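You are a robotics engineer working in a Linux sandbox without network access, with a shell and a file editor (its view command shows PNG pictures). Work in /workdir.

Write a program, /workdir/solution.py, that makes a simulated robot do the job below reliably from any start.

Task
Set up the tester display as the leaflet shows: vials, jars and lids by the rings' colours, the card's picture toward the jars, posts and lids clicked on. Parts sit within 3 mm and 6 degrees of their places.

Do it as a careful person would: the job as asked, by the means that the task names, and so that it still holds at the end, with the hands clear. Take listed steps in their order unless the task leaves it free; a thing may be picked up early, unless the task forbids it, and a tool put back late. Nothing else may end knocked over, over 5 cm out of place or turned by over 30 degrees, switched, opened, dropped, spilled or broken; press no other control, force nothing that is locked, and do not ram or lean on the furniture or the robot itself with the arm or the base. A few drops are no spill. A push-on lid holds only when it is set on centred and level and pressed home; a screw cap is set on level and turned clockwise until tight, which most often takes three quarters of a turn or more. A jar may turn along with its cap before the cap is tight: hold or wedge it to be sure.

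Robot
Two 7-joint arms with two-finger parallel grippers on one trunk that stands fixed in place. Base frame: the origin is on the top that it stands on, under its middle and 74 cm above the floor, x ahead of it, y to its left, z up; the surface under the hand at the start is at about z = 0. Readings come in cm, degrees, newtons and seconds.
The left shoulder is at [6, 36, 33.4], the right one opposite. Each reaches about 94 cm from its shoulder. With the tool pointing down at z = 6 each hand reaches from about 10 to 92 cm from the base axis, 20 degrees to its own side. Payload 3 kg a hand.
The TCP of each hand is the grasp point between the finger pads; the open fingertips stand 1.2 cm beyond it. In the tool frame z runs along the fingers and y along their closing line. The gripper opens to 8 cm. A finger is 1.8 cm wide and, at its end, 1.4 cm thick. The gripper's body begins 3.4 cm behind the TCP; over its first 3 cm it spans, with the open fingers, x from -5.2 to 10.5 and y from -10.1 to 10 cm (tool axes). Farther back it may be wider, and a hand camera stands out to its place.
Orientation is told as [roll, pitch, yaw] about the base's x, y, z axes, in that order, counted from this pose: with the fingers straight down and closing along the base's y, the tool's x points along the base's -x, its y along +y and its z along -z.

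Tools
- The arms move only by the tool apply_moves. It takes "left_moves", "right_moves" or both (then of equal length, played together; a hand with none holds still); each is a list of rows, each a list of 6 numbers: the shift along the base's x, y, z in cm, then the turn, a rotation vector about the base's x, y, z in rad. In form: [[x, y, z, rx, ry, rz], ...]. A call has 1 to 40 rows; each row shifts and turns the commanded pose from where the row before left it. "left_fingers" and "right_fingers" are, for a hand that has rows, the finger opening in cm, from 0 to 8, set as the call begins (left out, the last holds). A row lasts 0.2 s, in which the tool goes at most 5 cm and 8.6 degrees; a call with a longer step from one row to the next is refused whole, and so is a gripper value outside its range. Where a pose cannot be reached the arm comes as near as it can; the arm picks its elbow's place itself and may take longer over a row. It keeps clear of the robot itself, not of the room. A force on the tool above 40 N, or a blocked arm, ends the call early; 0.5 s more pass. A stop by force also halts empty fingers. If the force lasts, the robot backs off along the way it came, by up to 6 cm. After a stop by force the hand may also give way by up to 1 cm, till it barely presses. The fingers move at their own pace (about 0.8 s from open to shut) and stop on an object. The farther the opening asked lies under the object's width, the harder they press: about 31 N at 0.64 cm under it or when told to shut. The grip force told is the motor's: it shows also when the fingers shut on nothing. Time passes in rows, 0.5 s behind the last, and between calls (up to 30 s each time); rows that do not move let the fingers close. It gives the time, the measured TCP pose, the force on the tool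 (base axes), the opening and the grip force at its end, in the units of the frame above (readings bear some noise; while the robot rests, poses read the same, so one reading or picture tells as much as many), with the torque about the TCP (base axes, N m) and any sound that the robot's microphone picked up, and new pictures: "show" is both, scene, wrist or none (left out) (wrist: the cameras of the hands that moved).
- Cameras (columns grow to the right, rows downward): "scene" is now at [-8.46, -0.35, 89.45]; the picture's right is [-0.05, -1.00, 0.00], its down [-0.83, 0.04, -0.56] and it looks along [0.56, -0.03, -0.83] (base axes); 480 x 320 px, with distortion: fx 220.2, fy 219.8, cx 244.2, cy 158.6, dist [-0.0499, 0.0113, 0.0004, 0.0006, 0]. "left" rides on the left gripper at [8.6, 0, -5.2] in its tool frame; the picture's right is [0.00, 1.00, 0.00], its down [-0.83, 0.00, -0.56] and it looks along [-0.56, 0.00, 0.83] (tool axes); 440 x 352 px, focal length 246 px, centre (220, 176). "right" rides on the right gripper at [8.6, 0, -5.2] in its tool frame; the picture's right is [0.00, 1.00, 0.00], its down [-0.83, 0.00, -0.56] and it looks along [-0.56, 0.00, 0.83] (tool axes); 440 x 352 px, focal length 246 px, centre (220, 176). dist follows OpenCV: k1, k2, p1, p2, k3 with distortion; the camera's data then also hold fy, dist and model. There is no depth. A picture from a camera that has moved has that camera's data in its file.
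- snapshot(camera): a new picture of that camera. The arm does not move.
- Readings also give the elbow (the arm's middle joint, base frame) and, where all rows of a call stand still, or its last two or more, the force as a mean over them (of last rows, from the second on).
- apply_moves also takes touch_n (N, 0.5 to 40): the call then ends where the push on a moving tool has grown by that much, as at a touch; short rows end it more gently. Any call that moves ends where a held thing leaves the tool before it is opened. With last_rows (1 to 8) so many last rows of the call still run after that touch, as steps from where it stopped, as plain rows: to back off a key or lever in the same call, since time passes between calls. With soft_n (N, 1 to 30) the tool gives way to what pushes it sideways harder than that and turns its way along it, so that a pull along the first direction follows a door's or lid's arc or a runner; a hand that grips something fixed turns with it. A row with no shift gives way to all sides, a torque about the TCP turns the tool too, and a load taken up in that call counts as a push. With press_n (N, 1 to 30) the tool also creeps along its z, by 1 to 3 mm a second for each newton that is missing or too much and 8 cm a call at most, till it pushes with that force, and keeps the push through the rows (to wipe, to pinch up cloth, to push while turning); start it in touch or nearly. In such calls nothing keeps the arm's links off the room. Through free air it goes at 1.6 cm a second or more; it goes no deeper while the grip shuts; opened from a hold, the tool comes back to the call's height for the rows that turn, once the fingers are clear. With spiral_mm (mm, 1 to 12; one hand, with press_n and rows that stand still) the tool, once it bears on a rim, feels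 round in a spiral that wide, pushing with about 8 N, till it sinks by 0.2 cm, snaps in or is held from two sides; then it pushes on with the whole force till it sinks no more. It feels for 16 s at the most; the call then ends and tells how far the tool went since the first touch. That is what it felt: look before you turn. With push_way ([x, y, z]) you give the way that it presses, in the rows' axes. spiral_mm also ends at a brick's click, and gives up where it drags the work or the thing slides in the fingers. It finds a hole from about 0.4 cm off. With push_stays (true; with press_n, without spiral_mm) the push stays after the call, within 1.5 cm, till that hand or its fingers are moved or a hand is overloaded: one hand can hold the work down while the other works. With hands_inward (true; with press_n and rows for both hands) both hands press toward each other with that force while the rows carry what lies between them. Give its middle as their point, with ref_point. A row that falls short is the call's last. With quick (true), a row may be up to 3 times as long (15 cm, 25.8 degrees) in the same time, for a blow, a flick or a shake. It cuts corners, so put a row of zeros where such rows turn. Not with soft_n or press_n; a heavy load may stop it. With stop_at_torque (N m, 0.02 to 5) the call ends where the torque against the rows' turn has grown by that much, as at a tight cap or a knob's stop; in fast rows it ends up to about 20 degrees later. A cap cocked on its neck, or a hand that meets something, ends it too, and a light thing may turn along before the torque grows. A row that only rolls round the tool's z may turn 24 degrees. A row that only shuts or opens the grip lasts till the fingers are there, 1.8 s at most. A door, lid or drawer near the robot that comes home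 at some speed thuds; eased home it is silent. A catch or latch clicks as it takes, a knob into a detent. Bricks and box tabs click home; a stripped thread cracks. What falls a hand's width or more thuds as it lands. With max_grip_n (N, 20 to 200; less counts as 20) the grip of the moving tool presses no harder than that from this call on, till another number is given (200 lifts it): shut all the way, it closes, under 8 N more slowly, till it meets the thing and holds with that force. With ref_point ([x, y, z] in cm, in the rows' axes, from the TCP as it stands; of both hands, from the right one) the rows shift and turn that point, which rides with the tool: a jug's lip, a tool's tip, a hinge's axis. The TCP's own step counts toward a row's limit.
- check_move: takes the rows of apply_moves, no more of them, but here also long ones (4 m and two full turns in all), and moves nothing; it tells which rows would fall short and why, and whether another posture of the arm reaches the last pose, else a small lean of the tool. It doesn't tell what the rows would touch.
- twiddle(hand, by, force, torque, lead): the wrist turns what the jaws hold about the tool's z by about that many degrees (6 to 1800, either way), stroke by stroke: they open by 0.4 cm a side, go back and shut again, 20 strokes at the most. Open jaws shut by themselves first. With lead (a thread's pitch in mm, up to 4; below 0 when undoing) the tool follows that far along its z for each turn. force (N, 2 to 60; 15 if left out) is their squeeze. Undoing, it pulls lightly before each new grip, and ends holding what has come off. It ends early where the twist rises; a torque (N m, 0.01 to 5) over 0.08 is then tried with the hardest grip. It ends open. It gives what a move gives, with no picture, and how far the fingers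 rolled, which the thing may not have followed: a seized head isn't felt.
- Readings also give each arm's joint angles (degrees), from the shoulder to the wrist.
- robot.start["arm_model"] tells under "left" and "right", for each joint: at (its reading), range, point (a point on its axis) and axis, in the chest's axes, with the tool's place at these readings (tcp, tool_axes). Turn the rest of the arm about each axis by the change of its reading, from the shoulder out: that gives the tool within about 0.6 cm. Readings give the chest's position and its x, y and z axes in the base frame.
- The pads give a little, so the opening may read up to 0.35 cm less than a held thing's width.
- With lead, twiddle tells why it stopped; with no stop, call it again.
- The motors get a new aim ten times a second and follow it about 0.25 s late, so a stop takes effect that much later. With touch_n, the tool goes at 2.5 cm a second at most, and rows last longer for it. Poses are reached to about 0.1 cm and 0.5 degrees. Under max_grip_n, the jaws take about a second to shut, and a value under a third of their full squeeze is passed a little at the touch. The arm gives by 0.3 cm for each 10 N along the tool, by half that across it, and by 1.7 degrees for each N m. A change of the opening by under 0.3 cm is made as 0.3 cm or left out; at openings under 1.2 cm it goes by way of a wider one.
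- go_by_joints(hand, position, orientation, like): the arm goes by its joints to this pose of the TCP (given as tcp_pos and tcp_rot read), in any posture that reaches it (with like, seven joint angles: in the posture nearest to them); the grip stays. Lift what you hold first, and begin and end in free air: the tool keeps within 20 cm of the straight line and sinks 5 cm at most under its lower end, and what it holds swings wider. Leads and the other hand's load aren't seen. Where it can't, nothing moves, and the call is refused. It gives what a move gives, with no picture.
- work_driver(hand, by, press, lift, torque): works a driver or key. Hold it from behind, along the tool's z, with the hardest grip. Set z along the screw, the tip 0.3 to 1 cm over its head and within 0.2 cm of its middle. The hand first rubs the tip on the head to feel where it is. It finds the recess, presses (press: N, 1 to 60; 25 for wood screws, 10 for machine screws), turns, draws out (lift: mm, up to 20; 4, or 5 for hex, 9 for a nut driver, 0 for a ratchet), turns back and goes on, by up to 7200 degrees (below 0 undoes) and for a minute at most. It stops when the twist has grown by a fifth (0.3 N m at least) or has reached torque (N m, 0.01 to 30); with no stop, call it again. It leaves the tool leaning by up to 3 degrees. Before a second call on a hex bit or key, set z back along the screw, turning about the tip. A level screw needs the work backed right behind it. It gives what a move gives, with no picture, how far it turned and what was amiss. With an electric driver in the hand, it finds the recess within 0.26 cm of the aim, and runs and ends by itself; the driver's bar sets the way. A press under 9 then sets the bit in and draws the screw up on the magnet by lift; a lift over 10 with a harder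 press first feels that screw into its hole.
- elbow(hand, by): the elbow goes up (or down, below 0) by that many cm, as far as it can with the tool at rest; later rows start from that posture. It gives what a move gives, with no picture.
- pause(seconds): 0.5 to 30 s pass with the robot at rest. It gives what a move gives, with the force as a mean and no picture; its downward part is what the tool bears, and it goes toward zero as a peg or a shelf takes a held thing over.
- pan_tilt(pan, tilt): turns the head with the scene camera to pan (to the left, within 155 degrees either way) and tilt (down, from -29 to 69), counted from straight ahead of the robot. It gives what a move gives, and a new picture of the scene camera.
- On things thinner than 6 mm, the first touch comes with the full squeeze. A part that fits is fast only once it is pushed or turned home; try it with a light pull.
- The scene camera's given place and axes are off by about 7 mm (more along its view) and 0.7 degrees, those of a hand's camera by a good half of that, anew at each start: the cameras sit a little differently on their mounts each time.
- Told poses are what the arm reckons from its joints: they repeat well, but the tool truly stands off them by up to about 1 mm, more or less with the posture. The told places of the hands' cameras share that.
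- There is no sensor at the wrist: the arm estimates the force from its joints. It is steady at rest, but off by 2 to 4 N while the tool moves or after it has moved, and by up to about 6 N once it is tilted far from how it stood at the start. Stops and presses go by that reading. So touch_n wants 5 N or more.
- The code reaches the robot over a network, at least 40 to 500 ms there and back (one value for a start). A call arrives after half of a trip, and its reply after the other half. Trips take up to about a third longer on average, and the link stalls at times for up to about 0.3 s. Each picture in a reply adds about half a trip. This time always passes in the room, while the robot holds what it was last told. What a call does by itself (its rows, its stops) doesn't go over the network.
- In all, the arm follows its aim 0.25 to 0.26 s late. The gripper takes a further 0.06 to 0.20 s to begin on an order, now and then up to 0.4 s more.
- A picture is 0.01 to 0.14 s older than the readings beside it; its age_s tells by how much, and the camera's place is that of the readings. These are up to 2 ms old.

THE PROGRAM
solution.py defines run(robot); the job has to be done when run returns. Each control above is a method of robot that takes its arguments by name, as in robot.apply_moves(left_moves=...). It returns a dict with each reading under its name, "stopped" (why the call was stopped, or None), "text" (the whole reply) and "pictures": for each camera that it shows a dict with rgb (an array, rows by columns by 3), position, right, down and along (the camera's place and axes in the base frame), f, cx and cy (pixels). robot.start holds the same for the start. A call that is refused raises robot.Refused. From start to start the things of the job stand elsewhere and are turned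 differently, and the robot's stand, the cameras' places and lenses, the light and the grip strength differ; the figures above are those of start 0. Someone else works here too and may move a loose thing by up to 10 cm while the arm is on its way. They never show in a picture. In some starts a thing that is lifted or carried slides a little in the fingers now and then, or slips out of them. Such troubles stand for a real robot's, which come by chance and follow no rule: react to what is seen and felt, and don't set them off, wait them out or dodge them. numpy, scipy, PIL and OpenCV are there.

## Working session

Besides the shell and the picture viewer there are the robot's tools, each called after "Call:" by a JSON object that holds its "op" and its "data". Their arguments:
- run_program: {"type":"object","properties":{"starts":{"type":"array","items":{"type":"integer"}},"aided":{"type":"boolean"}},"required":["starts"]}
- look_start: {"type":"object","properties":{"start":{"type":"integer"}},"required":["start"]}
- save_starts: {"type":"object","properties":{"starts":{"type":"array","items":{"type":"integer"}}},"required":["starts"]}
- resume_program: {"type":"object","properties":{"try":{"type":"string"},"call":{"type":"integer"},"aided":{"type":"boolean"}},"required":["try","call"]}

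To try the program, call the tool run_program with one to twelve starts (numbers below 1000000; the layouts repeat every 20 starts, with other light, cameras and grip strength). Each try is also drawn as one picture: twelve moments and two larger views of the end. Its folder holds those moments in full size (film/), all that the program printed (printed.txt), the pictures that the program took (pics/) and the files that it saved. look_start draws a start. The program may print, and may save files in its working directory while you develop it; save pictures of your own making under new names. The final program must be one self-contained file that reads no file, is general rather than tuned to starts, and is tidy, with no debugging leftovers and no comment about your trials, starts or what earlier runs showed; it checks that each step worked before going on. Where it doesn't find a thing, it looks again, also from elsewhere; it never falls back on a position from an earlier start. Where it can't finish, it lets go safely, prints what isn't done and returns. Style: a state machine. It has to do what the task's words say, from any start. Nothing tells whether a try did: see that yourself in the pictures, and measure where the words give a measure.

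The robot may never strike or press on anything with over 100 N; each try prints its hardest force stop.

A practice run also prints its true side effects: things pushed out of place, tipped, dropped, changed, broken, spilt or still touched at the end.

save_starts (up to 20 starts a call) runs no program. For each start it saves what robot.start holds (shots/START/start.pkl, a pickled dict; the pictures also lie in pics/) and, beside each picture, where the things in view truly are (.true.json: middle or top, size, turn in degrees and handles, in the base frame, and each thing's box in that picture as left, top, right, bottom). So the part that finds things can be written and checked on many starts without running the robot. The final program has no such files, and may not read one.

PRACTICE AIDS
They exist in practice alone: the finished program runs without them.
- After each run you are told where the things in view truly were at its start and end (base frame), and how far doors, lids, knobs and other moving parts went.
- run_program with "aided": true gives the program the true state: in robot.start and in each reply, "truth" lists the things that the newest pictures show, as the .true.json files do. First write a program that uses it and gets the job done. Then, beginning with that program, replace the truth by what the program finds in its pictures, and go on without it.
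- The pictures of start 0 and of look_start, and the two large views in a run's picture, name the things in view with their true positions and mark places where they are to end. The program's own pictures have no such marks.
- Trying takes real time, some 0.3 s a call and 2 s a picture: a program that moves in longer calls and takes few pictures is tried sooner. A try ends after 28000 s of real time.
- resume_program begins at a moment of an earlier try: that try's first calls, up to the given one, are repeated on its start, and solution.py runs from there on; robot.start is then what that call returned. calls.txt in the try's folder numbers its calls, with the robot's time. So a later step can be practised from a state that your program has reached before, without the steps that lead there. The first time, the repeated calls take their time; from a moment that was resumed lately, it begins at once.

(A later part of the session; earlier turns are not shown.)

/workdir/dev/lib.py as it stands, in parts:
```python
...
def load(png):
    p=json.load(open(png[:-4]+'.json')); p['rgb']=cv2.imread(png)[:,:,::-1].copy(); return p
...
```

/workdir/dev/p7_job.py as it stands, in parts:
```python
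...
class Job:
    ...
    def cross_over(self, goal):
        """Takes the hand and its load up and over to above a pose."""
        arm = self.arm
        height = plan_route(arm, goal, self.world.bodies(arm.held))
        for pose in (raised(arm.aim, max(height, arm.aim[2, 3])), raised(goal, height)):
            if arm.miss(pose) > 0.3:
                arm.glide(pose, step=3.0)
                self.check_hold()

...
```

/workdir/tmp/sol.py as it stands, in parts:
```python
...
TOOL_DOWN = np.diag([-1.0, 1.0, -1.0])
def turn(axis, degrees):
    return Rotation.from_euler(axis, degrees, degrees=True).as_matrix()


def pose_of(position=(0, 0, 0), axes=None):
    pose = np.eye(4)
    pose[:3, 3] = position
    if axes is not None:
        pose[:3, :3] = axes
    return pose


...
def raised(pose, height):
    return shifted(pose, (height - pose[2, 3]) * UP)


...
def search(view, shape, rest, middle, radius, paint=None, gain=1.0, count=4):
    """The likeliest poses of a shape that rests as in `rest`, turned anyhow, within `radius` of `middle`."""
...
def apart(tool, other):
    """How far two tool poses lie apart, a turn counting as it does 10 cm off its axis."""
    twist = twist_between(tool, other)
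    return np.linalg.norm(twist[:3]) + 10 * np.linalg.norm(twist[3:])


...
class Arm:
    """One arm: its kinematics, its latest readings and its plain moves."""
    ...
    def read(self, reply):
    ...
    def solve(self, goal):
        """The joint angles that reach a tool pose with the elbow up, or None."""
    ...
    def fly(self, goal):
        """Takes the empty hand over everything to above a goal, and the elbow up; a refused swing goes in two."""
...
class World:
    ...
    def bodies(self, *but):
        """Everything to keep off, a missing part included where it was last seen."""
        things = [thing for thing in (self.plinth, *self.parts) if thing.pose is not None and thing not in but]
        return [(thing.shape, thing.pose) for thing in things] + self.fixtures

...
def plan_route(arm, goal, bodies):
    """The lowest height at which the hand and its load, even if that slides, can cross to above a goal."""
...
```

```bash
cd /workdir; awk '/^\[(28[0-9]|29[0-9]|30[0-9]|31[0-9]) /' runs/061_start137/log.txt | grep -v "  match" | grep -v "None 0" | cut -c1-250 | awk '/detour/{f=1} f' | head -70; echo; awk '/^\[(15[1-9]|16[0-9]|17[0-9]) /' runs/061_start142/log.txt | grep -v "  match" | grep -v "None 0" | cut -c1-250 | awk '/detour/{f=1} f' | head -40
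```

```text
[280   579s r1194]   detour teal vial 48 spots (50.42,-13.59,1.12) y-66.9 t90.0 20.6s
[280   579s r1194] == approach teal vial 
[280   579s r1194]   plan teal vial (36.26,16.42,1.08) y64.5 t91.0 ('right', (3.14, 6.28, 0.0, 0.0, 90, 0.55, 2.5, 90), 174, 24, np.float64(5.5)) 0.5s
[281   605s r1213]     apply l 2  [44.6, 10.77, 34.0] [0.0, 18.1, 0.0] F [1.8, -0.4, 0.8] g 7.96 0.1 J [27, -6, 3, 122, 9, 80, 26] ez 65.7  
[282   607s r1215]     go_by l 0  [42.03, 61.33, 42.01] [-0.1, 0.0, 34.9] F [0.1, -0.5, 0.6] g 7.96 0.2 J [-34, -22, -1, 128, 0, 73, 0] ez 65.8  
[283   612s r1219]     go_by r 0  [35.85, 13.27, 34.05] [-0.9, 14.9, 173.4] F [0.2, 1.7, 0.4] g 3.31 0.1 J [49, 1, 14, 118, -17, 56, -102] ez 64.8  
[284   613s r1220]     apply r 6 {'right_fingers': 8.0} [35.74, 13.28, 12.15] [-0.9, 15.0, 173.5] F [0.0, 1.2, 0.1] g 7.99 0.2 J [50, 22, 10, 125, -35, 31, -85] ez 59.61  
[285   613s r1220]     pic 62 right
[285   613s r1221]   plan teal vial (36.24,16.49,1.04) y59.8 t90.7 ('right', (3.14, 6.28, 0.0, 0.0, 90, 0.55, 2.5, 90), 174, 24, np.float64(5.62)) 0.2s
[286   616s r1223]     apply r 6 {'right_fingers': 7.58} [35.8, 13.35, 4.3] [-0.9, 14.9, 173.5] F [0.0, 0.5, 1.1] g 7.6 0.1 J [55, 32, 4, 122, -41, 24, -78] ez 55.61  
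[287   616s r1223]     pic 63 right
[287   616s r1223] == grasp teal vial 
[288   618s r1225]     apply r 6 {'touch_n': 9} [35.83, 13.28, 1.85] [-0.3, 15.0, 173.6] F [-1.0, 0.2, 2.1] g 7.6 0.0 J [56, 36, 2, 120, -42, 22, -77] ez 54.09 STOP stopped in row 6 (right hand): the arm was blocked; the commanded pose is now the mea
[289   620s r1227]     apply r 1 {'right_fingers': 0.0} [35.81, 13.28, 1.94] [-0.3, 15.0, 173.6] F [-1.6, -1.8, 2.3] g 6.23 28.2 J [56, 36, 3, 120, -42, 22, -77] ez 54.21  
[290   621s r1229]     apply r 3  [35.82, 13.34, 4.89] [-0.3, 15.0, 173.6] F [-1.4, -0.2, 0.0] g 6.23 28.1 J [54, 32, 5, 122, -40, 25, -79] ez 55.91  
[290   621s r1229] == carry teal vial 
[291   622s r1231]     apply r 4  [35.87, 13.29, 14.08] [-0.3, 15.0, 173.6] F [0.3, 1.8, -0.4] g 6.23 27.8 J [50, 20, 11, 125, -32, 34, -87] ez 60.42  
[292   628s r1237]     apply r 23  [49.66, -10.44, 14.04] [0.2, 45.1, 23.9] F [-0.5, 2.0, -2.4] g 6.23 27.6 J [39, 36, -12, 97, 9, 94, -1] ez 54.31  
[293   632s r1242]     apply r 16 {'touch_n': 15} [49.68, -10.41, 6.54] [0.2, 45.1, 24.0] F [-1.0, 0.6, 0.6] g 6.23 27.6 J [39, 44, -12, 96, 11, 87, -2] ez 50.69  
[294   637s r1248]     apply r 23 {'touch_n': 7.0} [49.68, -10.31, 1.8] [0.2, 45.1, 24.0] F [-1.6, 1.2, 0.5] g 6.23 27.6 J [38, 49, -11, 94, 11, 83, -2] ez 47.9 STOP stopped in row 23 (right hand): the force on the tool changed by as much as was aske
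[295   638s r1249]     apply r 1 {'right_fingers': 8.0} [49.66, -10.33, 1.84] [-0.1, 45.1, 23.8] F [-0.1, 3.2, 3.5] g 7.96 0.1 J [39, 49, -11, 94, 11, 83, -2] ez 47.9  
[296   639s r1251]     apply r 4  [49.63, -10.38, 9.13] [0.2, 45.1, 24.0] F [-1.0, 3.4, -1.6] g 7.99 0.0 J [39, 41, -11, 97, 10, 89, -1] ez 52.1  
[296   639s r1251] == choose_part teal vial 
[296   639s r1252]   plan teal vial (50.42,-13.59,1.12) y-66.9 t90.0 ('right', (4.0, 2.2, 0, 0, 48, 0.55, 1.2, 0.0), 114, 84, np.float64(1.9)) 1.6s
[296   639s r1252] == approach teal vial 
[296   639s r1254]   plan teal vial (50.42,-13.59,1.12) y-66.9 t90.0 ('right', (4.0, 2.2, 0, 0, 48, 0.55, 1.2, 0.0), 114, 84, np.float64(1.9)) 1.6s
[297   645s r1257]     apply r 7  [49.59, -10.38, 33.97] [0.1, 45.0, 24.0] F [-1.5, 0.5, -1.4] g 7.99 0.1 J [38, 23, -11, 86, 6, 116, 2] ez 59.19  
[298   647s r1259]     go_by r 0  [48.82, -9.95, 33.99] [0.0, 41.9, 113.7] F [-1.1, 4.7, -0.5] g 7.99 0.1 J [45, 0, 0, 120, -39, 81, -55] ez 65.0  
[299   649s r1260]     apply r 6 {'right_fingers': 8.0} [48.81, -9.94, 12.21] [0.0, 42.0, 113.7] F [-1.0, -0.3, -0.1] g 7.99 0.1 J [45, 21, -3, 126, -46, 59, -37] ez 59.9  
[300   649s r1261]     pic 64 right
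[300   649s r1262]   plan teal vial (49.68,-13.66,1.17) y-67.8 t92.1 ('right', (4.0, 2.2, 0, 0, 48, 0.55, 1.2, 0.0), 114, 84, np.float64(2.4)) 1.2s
[301   652s r1264]     apply r 6 {'right_fingers': 3.5} [48.02, -10.03, 4.39] [0.0, 44.3, 114.0] F [0.5, 0.9, 2.5] g 3.53 0.1 J [46, 32, -3, 123, -51, 55, -30] ez 55.89  
[302   652s r1264]     pic 65 right
[302   652s r1265] == grasp teal vial 
[303   654s r1266]     apply r 6 {'touch_n': 9} [48.03, -10.02, 1.73] [0.0, 44.2, 114.0] F [-2.2, 0.3, 1.0] g 3.53 0.2 J [46, 36, -4, 122, -52, 54, -28] ez 54.29  
[304   655s r1267]     apply r 1 {'right_fingers': 0.0} [48.03, -10.02, 1.74] [0.0, 44.2, 114.0] F [-1.8, 0.6, 1.5] g 2.05 28.2 J [46, 36, -4, 122, -52, 54, -28] ez 54.29  
[305   656s r1269]     apply r 3  [48.05, -10.09, 4.69] [0.0, 44.2, 114.0] F [-2.7, 0.5, -1.4] g 2.05 28.0 J [46, 31, -3, 124, -51, 55, -30] ez 56.11  
[305   656s r1269] == carry teal vial 
[306   659s r1272]     apply r 4  [48.05, -9.94, 14.94] [0.0, 44.2, 114.0] F [-1.9, 1.1, -1.0] g 2.05 28.3 J [46, 18, -1, 127, -46, 64, -38] ez 60.99  
[307   662s r1276]     apply r 16  [52.23, 9.59, 14.94] [-0.1, -48.2, 84.0] F [2.2, -1.4, -1.5] g 2.05 28.1 J [-6, 40, 55, 119, 66, 5, -118] ez 54.41  
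[307   662s r1276] == align teal vial 
[308   662s r1277]     pic 66 right
[308   662s r1279]   held teal vial q0.71 v0.75 meas [-0.34  0.04  0.44  0.03 -2.25 -0.03] sd [0.12 0.07 0.1  0.8  0.98 0.79] used [-0.09  0.01  0.25  0.02 -0.91 -0.02]
[309   668s r1285]     apply r 10 {'touch_n': 15} [52.23, 9.32, 10.33] [-0.1, -47.1, 84.1] F [0.4, -1.4, 0.3] g 2.05 27.9 J [-6, 48, 55, 117, 66, 0, -123] ez 50.81  
[310   668s r1285]     pic 67 right
[310   668s r1288]   held teal vial q0.74 v0.76 meas [ 0.01  0.    0.02  0.19  2.24 -0.2 ] sd [0.11 0.07 0.09 0.81 0.87 0.77] used [ 0.    0.    0.01  0.03  1.03 -0.04]
[310   668s r1288] == insert teal vial 
[311   671s r1292]     apply r 1  [52.21, 9.3, 9.87] [0.7, -48.3, 83.6] F [0.5, 0.7, 0.9] g 2.05 28.0 J [-7, 51, 56, 116, 66, 0, -125] ez 49.78  
[312   672s r1293]     apply r 1  [52.21, 9.23, 9.75] [0.7, -48.3, 83.5] F [-1.1, -0.1, 0.8] g 2.05 27.8 J [-8, 51, 57, 116, 66, 0, -125] ez 49.69  
[313   675s r1297]     apply r 8 {'touch_n': 7.0} [52.31, 9.3, 8.39] [0.6, -48.2, 83.6] F [0.9, -1.2, 3.0] g 2.05 28.1 J [-7, 54, 57, 115, 67, -2, -128] ez 48.38 STOP stopped in row 8 (right hand): the force on the tool changed by as much as was aske
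[313   675s r1297] == release teal vial h0.07 off [-0.02  0.06]
[314   676s r1298]     apply r 1 {'right_fingers': 4.800000000000001} [52.3, 9.3, 8.38] [0.6, -48.2, 83.6] F [0.5, -1.3, 2.2] g 4.75 0.1 J [-7, 54, 57, 115, 67, -2, -128] ez 48.38  
[315   677s r1300]     apply r 5  [52.28, 9.21, 17.59] [0.6, -48.2, 83.6] F [-1.0, -0.8, 0.4] g 4.75 0.1 J [-7, 35, 55, 120, 64, 8, -112] ez 56.41  
[315   677s r1300] == verify teal vial h0.06 off [-0.03  0.06]
[316   677s r1300]     pic 68 right
[316   677s r1301] END plinth False 1.0 (array([54.99,  8.33,  1.46]), '(54.98,8.33,-0.02) y-8.1 t0.2')
[316   677s r1301] END post True 0.99 (array([49.06, 16.36,  5.37]), '(49.05,16.35,1.37) y-8.1 t0.2')
[316   677s r1301] END post True 0.94 (array([62.92, 14.39,  5.35]), '(62.92,14.38,1.35) y-8.1 t0.2')
[316   677s r1301] END riser True 0.9 (array([55.2 ,  9.62,  3.39]), '(55.19,9.62,1.39) y-8.1 t0.2')
[316   677s r1301] END card True 0.99 (array([56.01, 15.39, 11.76]), '(56.00,15.38,7.56) y-8.1 t0.2')
[316   677s r1301] END pink vial True 0.98 (array([46.59, 10.85,  7.35]), '(46.59,10.84,4.21) y-8.1 t0.2')
[316   677s r1301] END teal vial True 0.98 (array([52.34, 10.03,  7.33]), '(52.33,10.03,4.19) y-8.1 t0.2')
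[316   677s r1301] END orange vial True 0.99 (array([58.08,  9.22,  7.32]), '(58.07,9.21,4.18) y-8.1 t0.2')
[316   677s r1301] END purple vial True 0.99 (array([63.82,  8.4 ,  7.31]), '(63.81,8.40,4.17) y-8.1 t0.2')
[316   677s r1301] END pink jar False 0.98 (array([67.96, 23.69,  1.61]), '(67.96,23.68,0.06) y-0.8 t0.7')
[316   677s r1301] END teal jar False 0.98 (array([67.74, 31.16,  1.64]), '(67.75,31.16,0.09) y-6.2 t0.5')
[316   677s r1301] END orange jar False 0.95 (array([51.85, 25.69,  2.23]), '(51.84,25.68,0.68) y2.4 t0.6')
[316   677s r1301] END purple jar False 1.0 (array([51.69, 32.96,  2.26]), '(51.73,32.94,0.70) y-42.1 t1.9')
[316   677s r1301] END pink lid False 1.0 (array([37.68, 32.63,  1.36]), '(37.67,32.62,0.71) y-10.5 t0.7')
[316   677s r1301] END teal lid False 0.99 (array([37.01, 26.42,  1.4 ]), '(37.00,26.42,0.74) y-4.6 t0.3')

[151   364s r 864]   detour post 29 spots (56.16,-24.84,1.53) y-179.3 t90.0 5.2s
[151   364s r 864] == approach post 
[151   364s r 864]   plan post (37.89,-10.10,0.71) y90.7 t89.3 ('right', (2.0, 2.6, 0, 90, 90, 0.72, 2.5, 0.0), 1, 91, np.float64(5.12)) 0.2s
[152   377s r 873]     apply r 2  [46.52, -1.82, 34.0] [0.2, 17.8, -0.2] F [-0.7, -1.1, -0.9] g 7.98 0.1 J [36, 5, 0, 109, 11, 80, 33] ez 64.09  
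[153   379s r 874]     go_by r 0  [39.85, -10.13, 33.98] [1.4, -0.8, 0.6] F [-0.1, 0.0, 0.6] g 7.98 0.1 J [38, -22, 0, 141, 1, 60, 36] ez 65.81  
[154   381s r 876]     apply r 6 {'right_fingers': 8.0} [39.88, -10.11, 11.75] [1.3, -0.6, 0.6] F [-1.0, -1.0, 1.6] g 7.98 0.0 J [36, 4, 1, 152, 2, 22, 35] ez 64.29  
[155   381s r 876]     pic 31 right
[155   381s r 877]   plan post (37.95,-10.09,0.71) y90.6 t88.6 ('right', (2.0, 2.6, 0, 90, 90, 0.72, 2.5, 0.0), 1, 91, np.float64(5.21)) 0.2s
[156   384s r 879]     apply r 6 {'right_fingers': 3.9000000000000004} [39.91, -10.12, 3.99] [0.8, -1.4, 0.6] F [0.3, -0.4, 0.5] g 3.86 0.1 J [38, 19, 0, 150, -1, 9, 38] ez 60.6  
[157   384s r 879]     pic 32 right
[157   384s r 894]   find 32 post q0.77 v1.00 (38.01,-10.11,0.82) y90.4 t89.4
[157   384s r 894] == grasp post 
[158   400s r 905]     apply r 5 {'touch_n': 9} [39.98, -10.14, 1.51] [0.7, -0.9, 0.6] F [0.5, 0.3, 0.8] g 3.86 0.1 J [37, 24, 0, 149, -1, 6, 37] ez 59.0  
[159   401s r 906]     apply r 1 {'right_fingers': 0.0} [39.98, -10.12, 1.52] [0.2, -1.0, 0.6] F [0.2, 0.6, 1.0] g 2.52 41.7 J [38, 24, -1, 149, -1, 7, 38] ez 59.01  
[160   403s r 908]     apply r 4  [39.9, -10.14, 4.45] [0.2, -0.9, 0.6] F [0.2, -1.0, -0.2] g 2.52 40.9 J [38, 18, -1, 150, -1, 11, 38] ez 60.9  
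[160   403s r 908] == carry post 
[161   404s r 910]     apply r 3  [39.91, -10.12, 11.68] [0.2, -0.9, 0.6] F [-1.5, -0.1, -1.4] g 2.52 40.9 J [38, 5, 0, 152, -1, 22, 38] ez 64.21  
[162   408s r 915]     apply r 12  [56.13, -22.78, 11.7] [1.4, -0.2, 90.2] F [-1.4, -0.7, -0.5] g 2.52 41.0 J [12, 16, 3, 133, -1, 32, -75] ez 61.42  
[163   410s r 918]     apply r 11 {'touch_n': 15} [56.18, -22.86, 6.72] [1.4, -0.2, 90.7] F [0.1, -1.3, 0.3] g 2.52 40.8 J [14, 23, 1, 132, 1, 26, -77] ez 59.19  
[164   416s r 925]     apply r 23 {'touch_n': 7.0} [56.17, -22.8, 2.21] [1.4, -0.4, 90.8] F [-1.6, 0.5, 2.5] g 2.52 40.8 J [14, 30, 1, 130, 0, 21, -77] ez 56.6 STOP stopped in row 22 (right hand): the force on the tool changed by as much as was asked
[165   417s r 927]     apply r 1 {'right_fingers': 5.2} [56.16, -22.8, 2.19] [1.4, 0.1, 90.8] F [-0.7, 0.3, 0.1] g 5.23 0.1 J [14, 30, 1, 130, 0, 21, -76] ez 56.61  
[166   419s r 928]     apply r 4  [56.14, -22.79, 9.34] [1.4, 0.1, 90.8] F [-0.2, -1.0, 0.0] g 5.23 0.1 J [14, 20, 1, 133, 0, 29, -76] ez 60.41  
[166   419s r 928] == choose_part post 
[166   419s r 928]   plan post (56.16,-24.84,1.53) y-179.3 t90.0 ('right', (6.0, 2.6, 0, 90, 48, 0.72, 1.0, 0.0), 91, 163, np.float64(3.15)) 0.1s
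[166   419s r 928] == size_up post 
[167   421s r 930]     apply r 7  [56.09, -22.82, 33.99] [1.4, 0.1, 90.8] F [0.7, -1.5, 0.0] g 5.23 0.1 J [12, -5, 2, 122, 0, 63, -76] ez 65.6  
[168   424s r 933]     go_by r 0  [63.37, -20.77, 33.94] [0.0, -7.9, -179.4] F [-1.0, -0.5, 2.1] g 5.23 0.1 J [10, 12, 5, 100, 1, 75, -166] ez 62.6  
[169   426s r 934]     apply r 4 {'right_fingers': 8.0} [63.41, -20.74, 19.13] [0.0, -7.9, -179.5] F [0.2, 0.3, 1.2] g 8.0 0.0 J [12, 21, 2, 110, 1, 56, -167] ez 59.89  
[170   426s r 935]     pic 33 right
[170   426s r 936]   find 33 post q0.91 v1.00 (56.13,-24.97,1.45) y-178.6 t90.1
[170   426s r 936] == approach post 
[170   426s r 936]   plan post (56.13,-24.97,1.45) y-178.6 t90.1 ('right', (6.0, 2.6, 0, 90, 48, 0.72, 1.0, 0.0), 91, 163, np.float64(2.85)) 0.1s
[171   429s r 938]     apply r 4  [63.33, -20.74, 34.04] [0.0, -7.8, -179.5] F [0.4, -1.1, 0.8] g 8.0 0.0 J [11, 12, 3, 100, 1, 75, -166] ez 62.6  
[172   433s r 941]     go_by r 0  [56.02, -18.97, 34.06] [-0.3, 42.1, 91.1] F [0.7, -0.5, -1.2] g 8.0 0.1 J [30, 8, 2, 109, -36, 88, -50] ez 63.48  
[173   435s r 943]     apply r 6 {'right_fingers': 8.0} [56.03, -18.92, 12.34] [-0.3, 42.2, 91.2] F [-0.4, -1.7, 2.0] g 8.0 0.0 J [28, 27, 1, 116, -41, 67, -35] ez 58.0  
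[174   435s r 943]     pic 34 right
[174   435s r 944]   plan post (56.14,-24.94,1.53) y-179.0 t90.2 ('right', (6.0, 2.6, 0, 90, 48, 0.72, 1.0, 0.0), 91, 163, np.float64(2.65)) 0.1s
[175   437s r 945]     apply r 6 {'right_fingers': 3.9000000000000004} [56.05, -18.92, 4.6] [-0.3, 42.2, 90.7] F [0.9, 0.0, 1.1] g 3.89 0.0 J [30, 36, -1, 113, -42, 61, -31] ez 53.91  
[176   437s r 946]     pic 35 right
[176   437s r 946] == grasp post 
```

```bash
cd /workdir; cat dev/s126.py; cat dev/xlib.py | head -60; ls runs | tr '\n' ' ' | cut -c1-3000; ls runs/*/log.txt | wc -l
```

```text
from lib import *
import sol
class U(pickle.Unpickler):
    def persistent_load(self,k): return {} if k=='dict' else getattr(sol,k)
job,name,call,pic=U(open('/workdir/runs/060_start126/state_0511.pkl','rb')).load()
W=job.world; b=[p for p in W.parts if not p.placed][0]; print(b,b.middle,tilt_of(b.pose))
rest=b.resting_pose(); bodies=W.bodies(b)
for g in all_grips(b):
    best=[]
    for tool in tools_for(b,rest,inverse(g.pose)):
        hand=hand_shapes(g.width+CLOSE_PLAY)
        if apply(tool,HAND_BODY.skin)[:,2].min()<0.8: continue
        best.append((round(clearance(hand,tool,bodies),2),round(heading_of(tool)),[a.solve(tool) is not None for a in job.arms],[round(float(pick_cost(a,b,g,tool,CLOSE_PLAY,bodies)),1) for a in job.arms]))
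    if best: print(g.z,g.lean,sorted(best)[-2:])
import numpy as np, cv2, os, pickle, time
from scipy.spatial.transform import Rotation as Rot
R0 = np.diag([-1.0, 1.0, -1.0])
def rpy2R(r): return Rot.from_euler('xyz', r, degrees=True).as_matrix() @ R0
def R2rpy(R): return Rot.from_matrix(R @ R0.T).as_euler('xyz', degrees=True)
def Rz(a): return Rot.from_euler('z', a, degrees=True).as_matrix()
def Ry(a): return Rot.from_euler('y', a, degrees=True).as_matrix()
def Rx(a): return Rot.from_euler('x', a, degrees=True).as_matrix()
def TR(yaw, pitch=0, roll=0): return Rz(yaw) @ Ry(pitch) @ Rx(roll) @ R0
class X:
    def __init__(s, robot):
        s.r = robot; s.last = robot.start; s.n = 0
    def pose(s, h):
        return np.array(s.last[h+'_tcp_pos'], float), rpy2R(s.last[h+'_tcp_rot'])
    def go(s, h, p, R=None, step=4.0, ang=8.0, pad=0, **kw):
        p0, Ra = s.pose(h)
        if R is None: R = Ra
        d = np.array(p, float) - p0
        rv = Rot.from_matrix(R @ Ra.T).as_rotvec()
        n = int(max(1, np.ceil(np.linalg.norm(d)/step), np.ceil(np.degrees(np.linalg.norm(rv))/ang)))
        rows = [list(d/n)+list(rv/n)]*n + [[0]*6]*pad
        f = kw.pop('fingers', None)
        if f is not None: kw[h+'_fingers'] = f
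        while rows:
            s.last = s.r.apply_moves(**{h+'_moves': rows[:40]}, **kw)
            rows = rows[40:]
            if s.last['stopped']: break
        s.rep(h)
        return s.last
    def rep(s, h, tag=''):
        l = s.last
        print(tag, 't', l['t'], h, l[h+'_tcp_pos'], l[h+'_tcp_rot'], 'F', l[h+'_wrist_force'], 'T', l[h+'_wrist_torque'], 'gap', l[h+'_finger_gap'], l[h+'_finger_force'], 'J', l[h+'_joint angles'], 'STOP', l['stopped'], {k:v for k,v in l.items() if 'sound' in k or 'heard' in k})
    def fingers(s, h, g, n=1, **kw):
        s.last = s.r.apply_moves(**{h+'_moves': [[0]*6]*n, h+'_fingers': g}, **kw); s.rep(h, 'fing')
        return s.last
    def snap(s, cam):
        r = s.r.snapshot(camera=cam)
        return r
CAM = np.array([8.6, 0, -5.2]); ALONG = np.array([-0.5608, 0, 0.828])
def TL(yaw, lean=0): return TR(yaw, -lean)
LOG = []
def shot(x, h, tag):
    r = x.snap(h)
    LOG.append(dict(tag=tag, cam=h, pic=r['pictures'][h], left=x.pose('left'), right=x.pose('right'), gap=x.last.get(h+'_finger_gap')))
    pickle.dump(LOG, open('log.pkl', 'wb'))
def aim(x, h, target, dist, R, tag='', **kw):
    p = np.array(target, float) - R @ ALONG * dist - R @ CAM
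    x.go(h, p, R, pad=2, **kw)
    shot(x, h, tag)
002_start1 003_start0 004_start0 005_start0 006_start0 007_start0 008_start0 009_start0 010_start0 010_start16 010_start18 011_start0 012_start0 013_start1 013_start2 013_start3 014_start3 015_start10 015_start11 015_start4 015_start5 015_start6 015_start7 015_start8 015_start9 016_start22 016_start24 016_start29 016_start37 017_start12 017_start13 017_start14 017_start15 017_start19 017_start20 017_start24 017_start38 018_start38 019_start38 020_start15 020_start19 020_start21 020_start23 020_start36 020_start38 021_start38 021_start58 022_start38 023_start25 023_start78 024_start38 025_start26 025_start27 025_start28 025_start30 026_start21 026_start23 026_start26 026_start27 027_start40 027_start41 027_start42 027_start43 027_start46 027_start47 027_start48 027_start50 027_start51 027_start57 028_start42 028_start43 028_start44 028_start45 028_start47 028_start49 029_start52 029_start53 029_start54 029_start55 029_start56 029_start59 029_start60 029_start61 029_start62 029_start98 030_start52 030_start63 030_start64 030_start65 030_start66 030_start67 030_start68 030_start69 030_start70 030_start71 030_start72 030_start73 031_start67 032_start67 032_start69 032_start74 032_start75 032_start76 032_start77 032_start79 032_start80 032_start81 032_start82 032_start83 032_start84 033_start84 034_start41 034_start43 034_start45 034_start46 034_start47 034_start50 034_start51 034_start52 034_start56 034_start58 035_start41 036_start56 037_start41 038_start40 038_start42 038_start44 038_start48 038_start49 038_start53 038_start54 038_start55 038_start57 038_start59 039_start53 040_start80 041_start44 041_start51 041_start54 041_start80 042_start85 042_start86 042_start87 042_start88 042_start89 042_start90 042_start91 042_start92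 042_start93 042_start94 042_start95 042_start96 043_start91 044_start13 044_start16 044_start2 044_start24 044_start5 044_start8 045_start11 045_start13 045_start16 045_start2 045_start24 045_start5 045_start7 045_start9 046_start2 047_start11 047_start14 047_start2 047_start6 048_start100 048_start101 048_start102 048_start103 048_start104 048_start105 048_start106 048_start107 048_start108 048_start109 048_start110 048_start111 049_start112 049_start113 049_start114 049_start115 049_start116 049_start117 049_start118 049_start119 049_start120 049_start121 049_start122 049_start123 050_start100 051_start100 052_start100 053_start100 054_start124 054_start125 054_start126 054_start127 054_start128 054_start129 054_start130 054_start131 054_start132 054_start133 054_start134 054_start135 055_start136 055_start137 055_start138 055_start139 055_start140 055_start141 055_start142 055_start143 055_start144 055_start145 055_start146 055_start147 057_start143 058_start143 059_start143 060_start126 060_start128 060_start130 060_start133 061_start137 061_start139 061_start142 061_start144 
174
```

```bash
cd /workdir/dev; cat lib.py | head -30; cat > s_line.py <<'EOF'
from lib import *
import sol, re, glob
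class R: start = pickle.load(open('/workdir/shots/0/start.pkl','rb'))
arms = {n[0]: Arm(R, n) for n in ('left','right')}
pat = re.compile(r'\] +(apply|go_by) (\w) (\d+) (\{.*?\})? *\[(.*?)\] \[(.*?)\] F .* J \[(.*?)\]')
tot = bad = 0
for f in sorted(glob.glob('/workdir/runs/0[4-6]*/log.txt')):
    state = None; last = {}
    for line in open(f):
        if '] == ' in line: state = line.split('== ')[1].split()[0]; what = line.split('== ')[1].strip()
        m = pat.search(line)
        if not m: continue
        h = m[2]; v = lambda s: np.array([float(x) for x in s.split(',')])
        pose = pose_of(v(m[5]), turn('xyz', v(m[6])) @ TOOL_DOWN); J = v(m[7])
        if m[1] == 'apply' and state in ('carry', 'put_back', 'align') and h in last and apart(pose, last[h][0]) > 6 and abs(pose[2,3]-last[h][0][2,3]) < 1:
            a = arms[h]; a.joints = last[h][1]
            ps = a.line(last[h][0], pose, 8, 20)
            n = sum(a.solve(p) is None for p in ps[1:-1]); tot += 1
            if n: bad += 1; print(f.split('/')[-2], line[:6], what, n, len(ps), last[h][0][:3,3], pose[:3,3], J)
        last[h] = pose, J
print(tot, bad)
EOF
python3 s_line.py; grep -l "does not reach its goal" ../runs/*/log.txt; grep -h "does not reach its goal" ../runs/0[3-6]*/printed.txt | sort | uniq -c
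```

```text
import warnings, glob, json, pickle, time, os
import numpy as np, cv2
_src=''.join(open(f).read() for f in sorted(glob.glob('/workdir/dev/p[0-9]_*.py')))
if not os.path.exists('/workdir/tmp/sol.py') or open('/workdir/tmp/sol.py').read()!=_src:
    open(f'/workdir/tmp/sol{os.getpid()}','w').write(_src); os.replace(f'/workdir/tmp/sol{os.getpid()}','/workdir/tmp/sol.py')
import sys; sys.path.insert(0,'/workdir/tmp'); sys.path.insert(0,'/workdir/dev')
from sol import *
from mont import mont
np.set_printoptions(precision=2,suppress=True,linewidth=200)
def load(png):
    p=json.load(open(png[:-4]+'.json')); p['rgb']=cv2.imread(png)[:,:,::-1].copy(); return p
def draw(view,items,sc=2,crop=None,text=None):
    im=cv2.resize((np.sqrt(view.linear)*255).astype(np.uint8)[:,:,::-1],None,fx=sc,fy=sc,interpolation=cv2.INTER_CUBIC); U=[]
    for s,pose in items:
        px=np.linalg.norm(apply(pose,s.middle)-view.eye)/view.focal
        o=outline_of(s,pose,view.eye,max(1.5,7/sc)*px,0.02)
        uv=(view.project(apply(pose,o.points))+.5)*sc-.5; U.append(uv)
        for u in np.clip(uv,-9999,9999): cv2.circle(im,tuple(int(round(a)) for a in u),1 if sc>1.5 else 0,(0,255,0),-1)
    if crop:
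        U=np.vstack(U); m=(U.min(0)+U.max(0))/2
        im=cv2.getRectSubPix(im,crop,(float(np.clip(m[0],0,im.shape[1]-1)),float(np.clip(m[1],0,im.shape[0]-1))))
    if text: cv2.putText(im,text,(4,16),0,0.5,(0,0,255),1)
    return im
def truth(s):
    return json.load(open(f'/workdir/shots/{s%20}/pics/000_scene.true.json'))['things']
def draw_fit(view,shape,pose,sc=4,crop=(600,400),blockers=(),text=None):
    im=cv2.resize((np.sqrt(view.linear)*255).astype(np.uint8)[:,:,::-1],None,fx=sc,fy=sc,interpolation=cv2.INTER_CUBIC)
    pixel=max(np.linalg.norm(apply(pose,shape.middle)-view.eye),8.0)/view.focal
    o=visible_outline(view,shape,pose,view.may_hide(shape,pose,blockers))[0]
    uv=(view.project(apply(pose,shape.skin))+.5)*sc-.5
480 0
../runs/017_start20/log.txt
../runs/021_start38/log.txt
../runs/021_start58/log.txt
../runs/029_start52/log.txt
../runs/029_start60/log.txt
../runs/038_start54/log.txt
../runs/040_start80/log.txt
../runs/041_start51/log.txt
../runs/061_start139/log.txt
      1 approach (post): the right hand does not reach its goal
      2 carry (post): the right hand does not reach its goal
      2 carry (purple jar): the right hand does not reach its goal
      1 carry (teal jar): the right hand does not reach its goal
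      5 put_back (purple jar): the right hand does not reach its goal
```

```bash
cd /workdir/dev; python3 - <<'EOF'
p='p7_job.py'; s=open(p).read()
old='''        """Takes the hand and its load up and over to above a pose."""
        arm = self.arm
        height = plan_route(arm, goal, self.world.bodies(arm.held))
        for pose in'''
new='''        """Takes the hand and its load up and over to above a pose; by its joints, if the straight way is out of reach."""
        arm = self.arm
        height = plan_route(arm, goal, self.world.bodies(arm.held))
        if any(arm.solve(raised(pose, height)) is None for pose in arm.line(arm.aim, goal, 8.0, 20.0)[1:-1]):
            arm.fly(goal)
        for pose in'''
assert old in s
open(p,'w').write(s.replace(old,new))
EOF
ls ../runs/061_start139/state_*; grep -n "== \|^\[16[0-6]" ../runs/061_start139/log.txt | grep -v "None 0" | grep "==" | sed -n 30,60p | cut -c1-120; sed -n 150,170p ../runs/061_start139/calls.txt | cut -c1-150
```

```text
../runs/061_start139/state_0037.pkl
../runs/061_start139/state_0104.pkl
../runs/061_start139/state_0107.pkl
../runs/061_start139/state_0132.pkl
../runs/061_start139/state_0156.pkl
../runs/061_start139/state_0178.pkl
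../runs/061_start139/state_0186.pkl
../runs/061_start139/state_0210.pkl
../runs/061_start139/state_0219.pkl
../runs/061_start139/state_0221.pkl
../runs/061_start139/state_0242.pkl
../runs/061_start139/state_0250.pkl
../runs/061_start139/state_0266.pkl
../runs/061_start139/state_0268.pkl
1060:[172   523s r1053] == grasp post 
1064:[175   546s r1070] == carry post 
1071:[178   554s r1082] == recover post h5.35 off [25.32 15.97]
1073:[179   555s r1084] == draw_back post 
1077:[181   557s r1091] == put_back post 
1083:[186   577s r1119] == choose_part post 
1085:[186   577s r1119] == size_up post 
1091:[190   584s r1127] == approach post 
1093:[190   584s r1127] == find_stopover post 
1271:[194   592s r1143] == approach post 
1284:[201   617s r1170] == grasp post 
1288:[204   632s r1182] == carry post 
1295:[210   645s r1208] == choose_part post 
1297:[210   645s r1208] == size_up post 
1303:[214   653s r1215] == approach post 
1305:[214   653s r1215] == find_stopover post 
1418:[219   666s r1233] == recover post 
1421:[221   677s r1240] == choose_part post 
1423:[221   677s r1240] == size_up post 
1429:[225   685s r1247] == approach post 
1431:[225   685s r1248] == find_stopover post 
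1476:[230   698s r1258] == approach post 
1489:[236   717s r1287] == grasp post 
1493:[239   732s r1299] == carry post 
1500:[242   739s r1311] == recover post h6.01 off [26.62 19.02]
1502:[243   740s r1313] == draw_back post 
1506:[245   743s r1322] == put_back post 
1512:[250   762s r1351] == choose_part post 
1514:[250   762s r1351] == size_up post 
1521:[255   774s r1362] == approach post 
1523:[255   774s r1362] == find_stopover post 
150 435.4 s go_by_joints
151 436.8 s apply_moves
152 437.2 s snapshot
153 455.6 s apply_moves
154 458.3 s go_by_joints
155 459.4 s apply_moves
156 459.8 s snapshot
157 474.4 s apply_moves
158 476.3 s go_by_joints
159 479.7 s go_by_joints
160 481.4 s apply_moves
161 481.8 s snapshot
162 485.9 s apply_moves
163 490.1 s go_by_joints
164 493.8 s go_by_joints
165 495.9 s apply_moves
166 496.4 s snapshot
167 502.2 s apply_moves
168 505.8 s go_by_joints
169 507.9 s apply_moves
170 508.4 s snapshot
```

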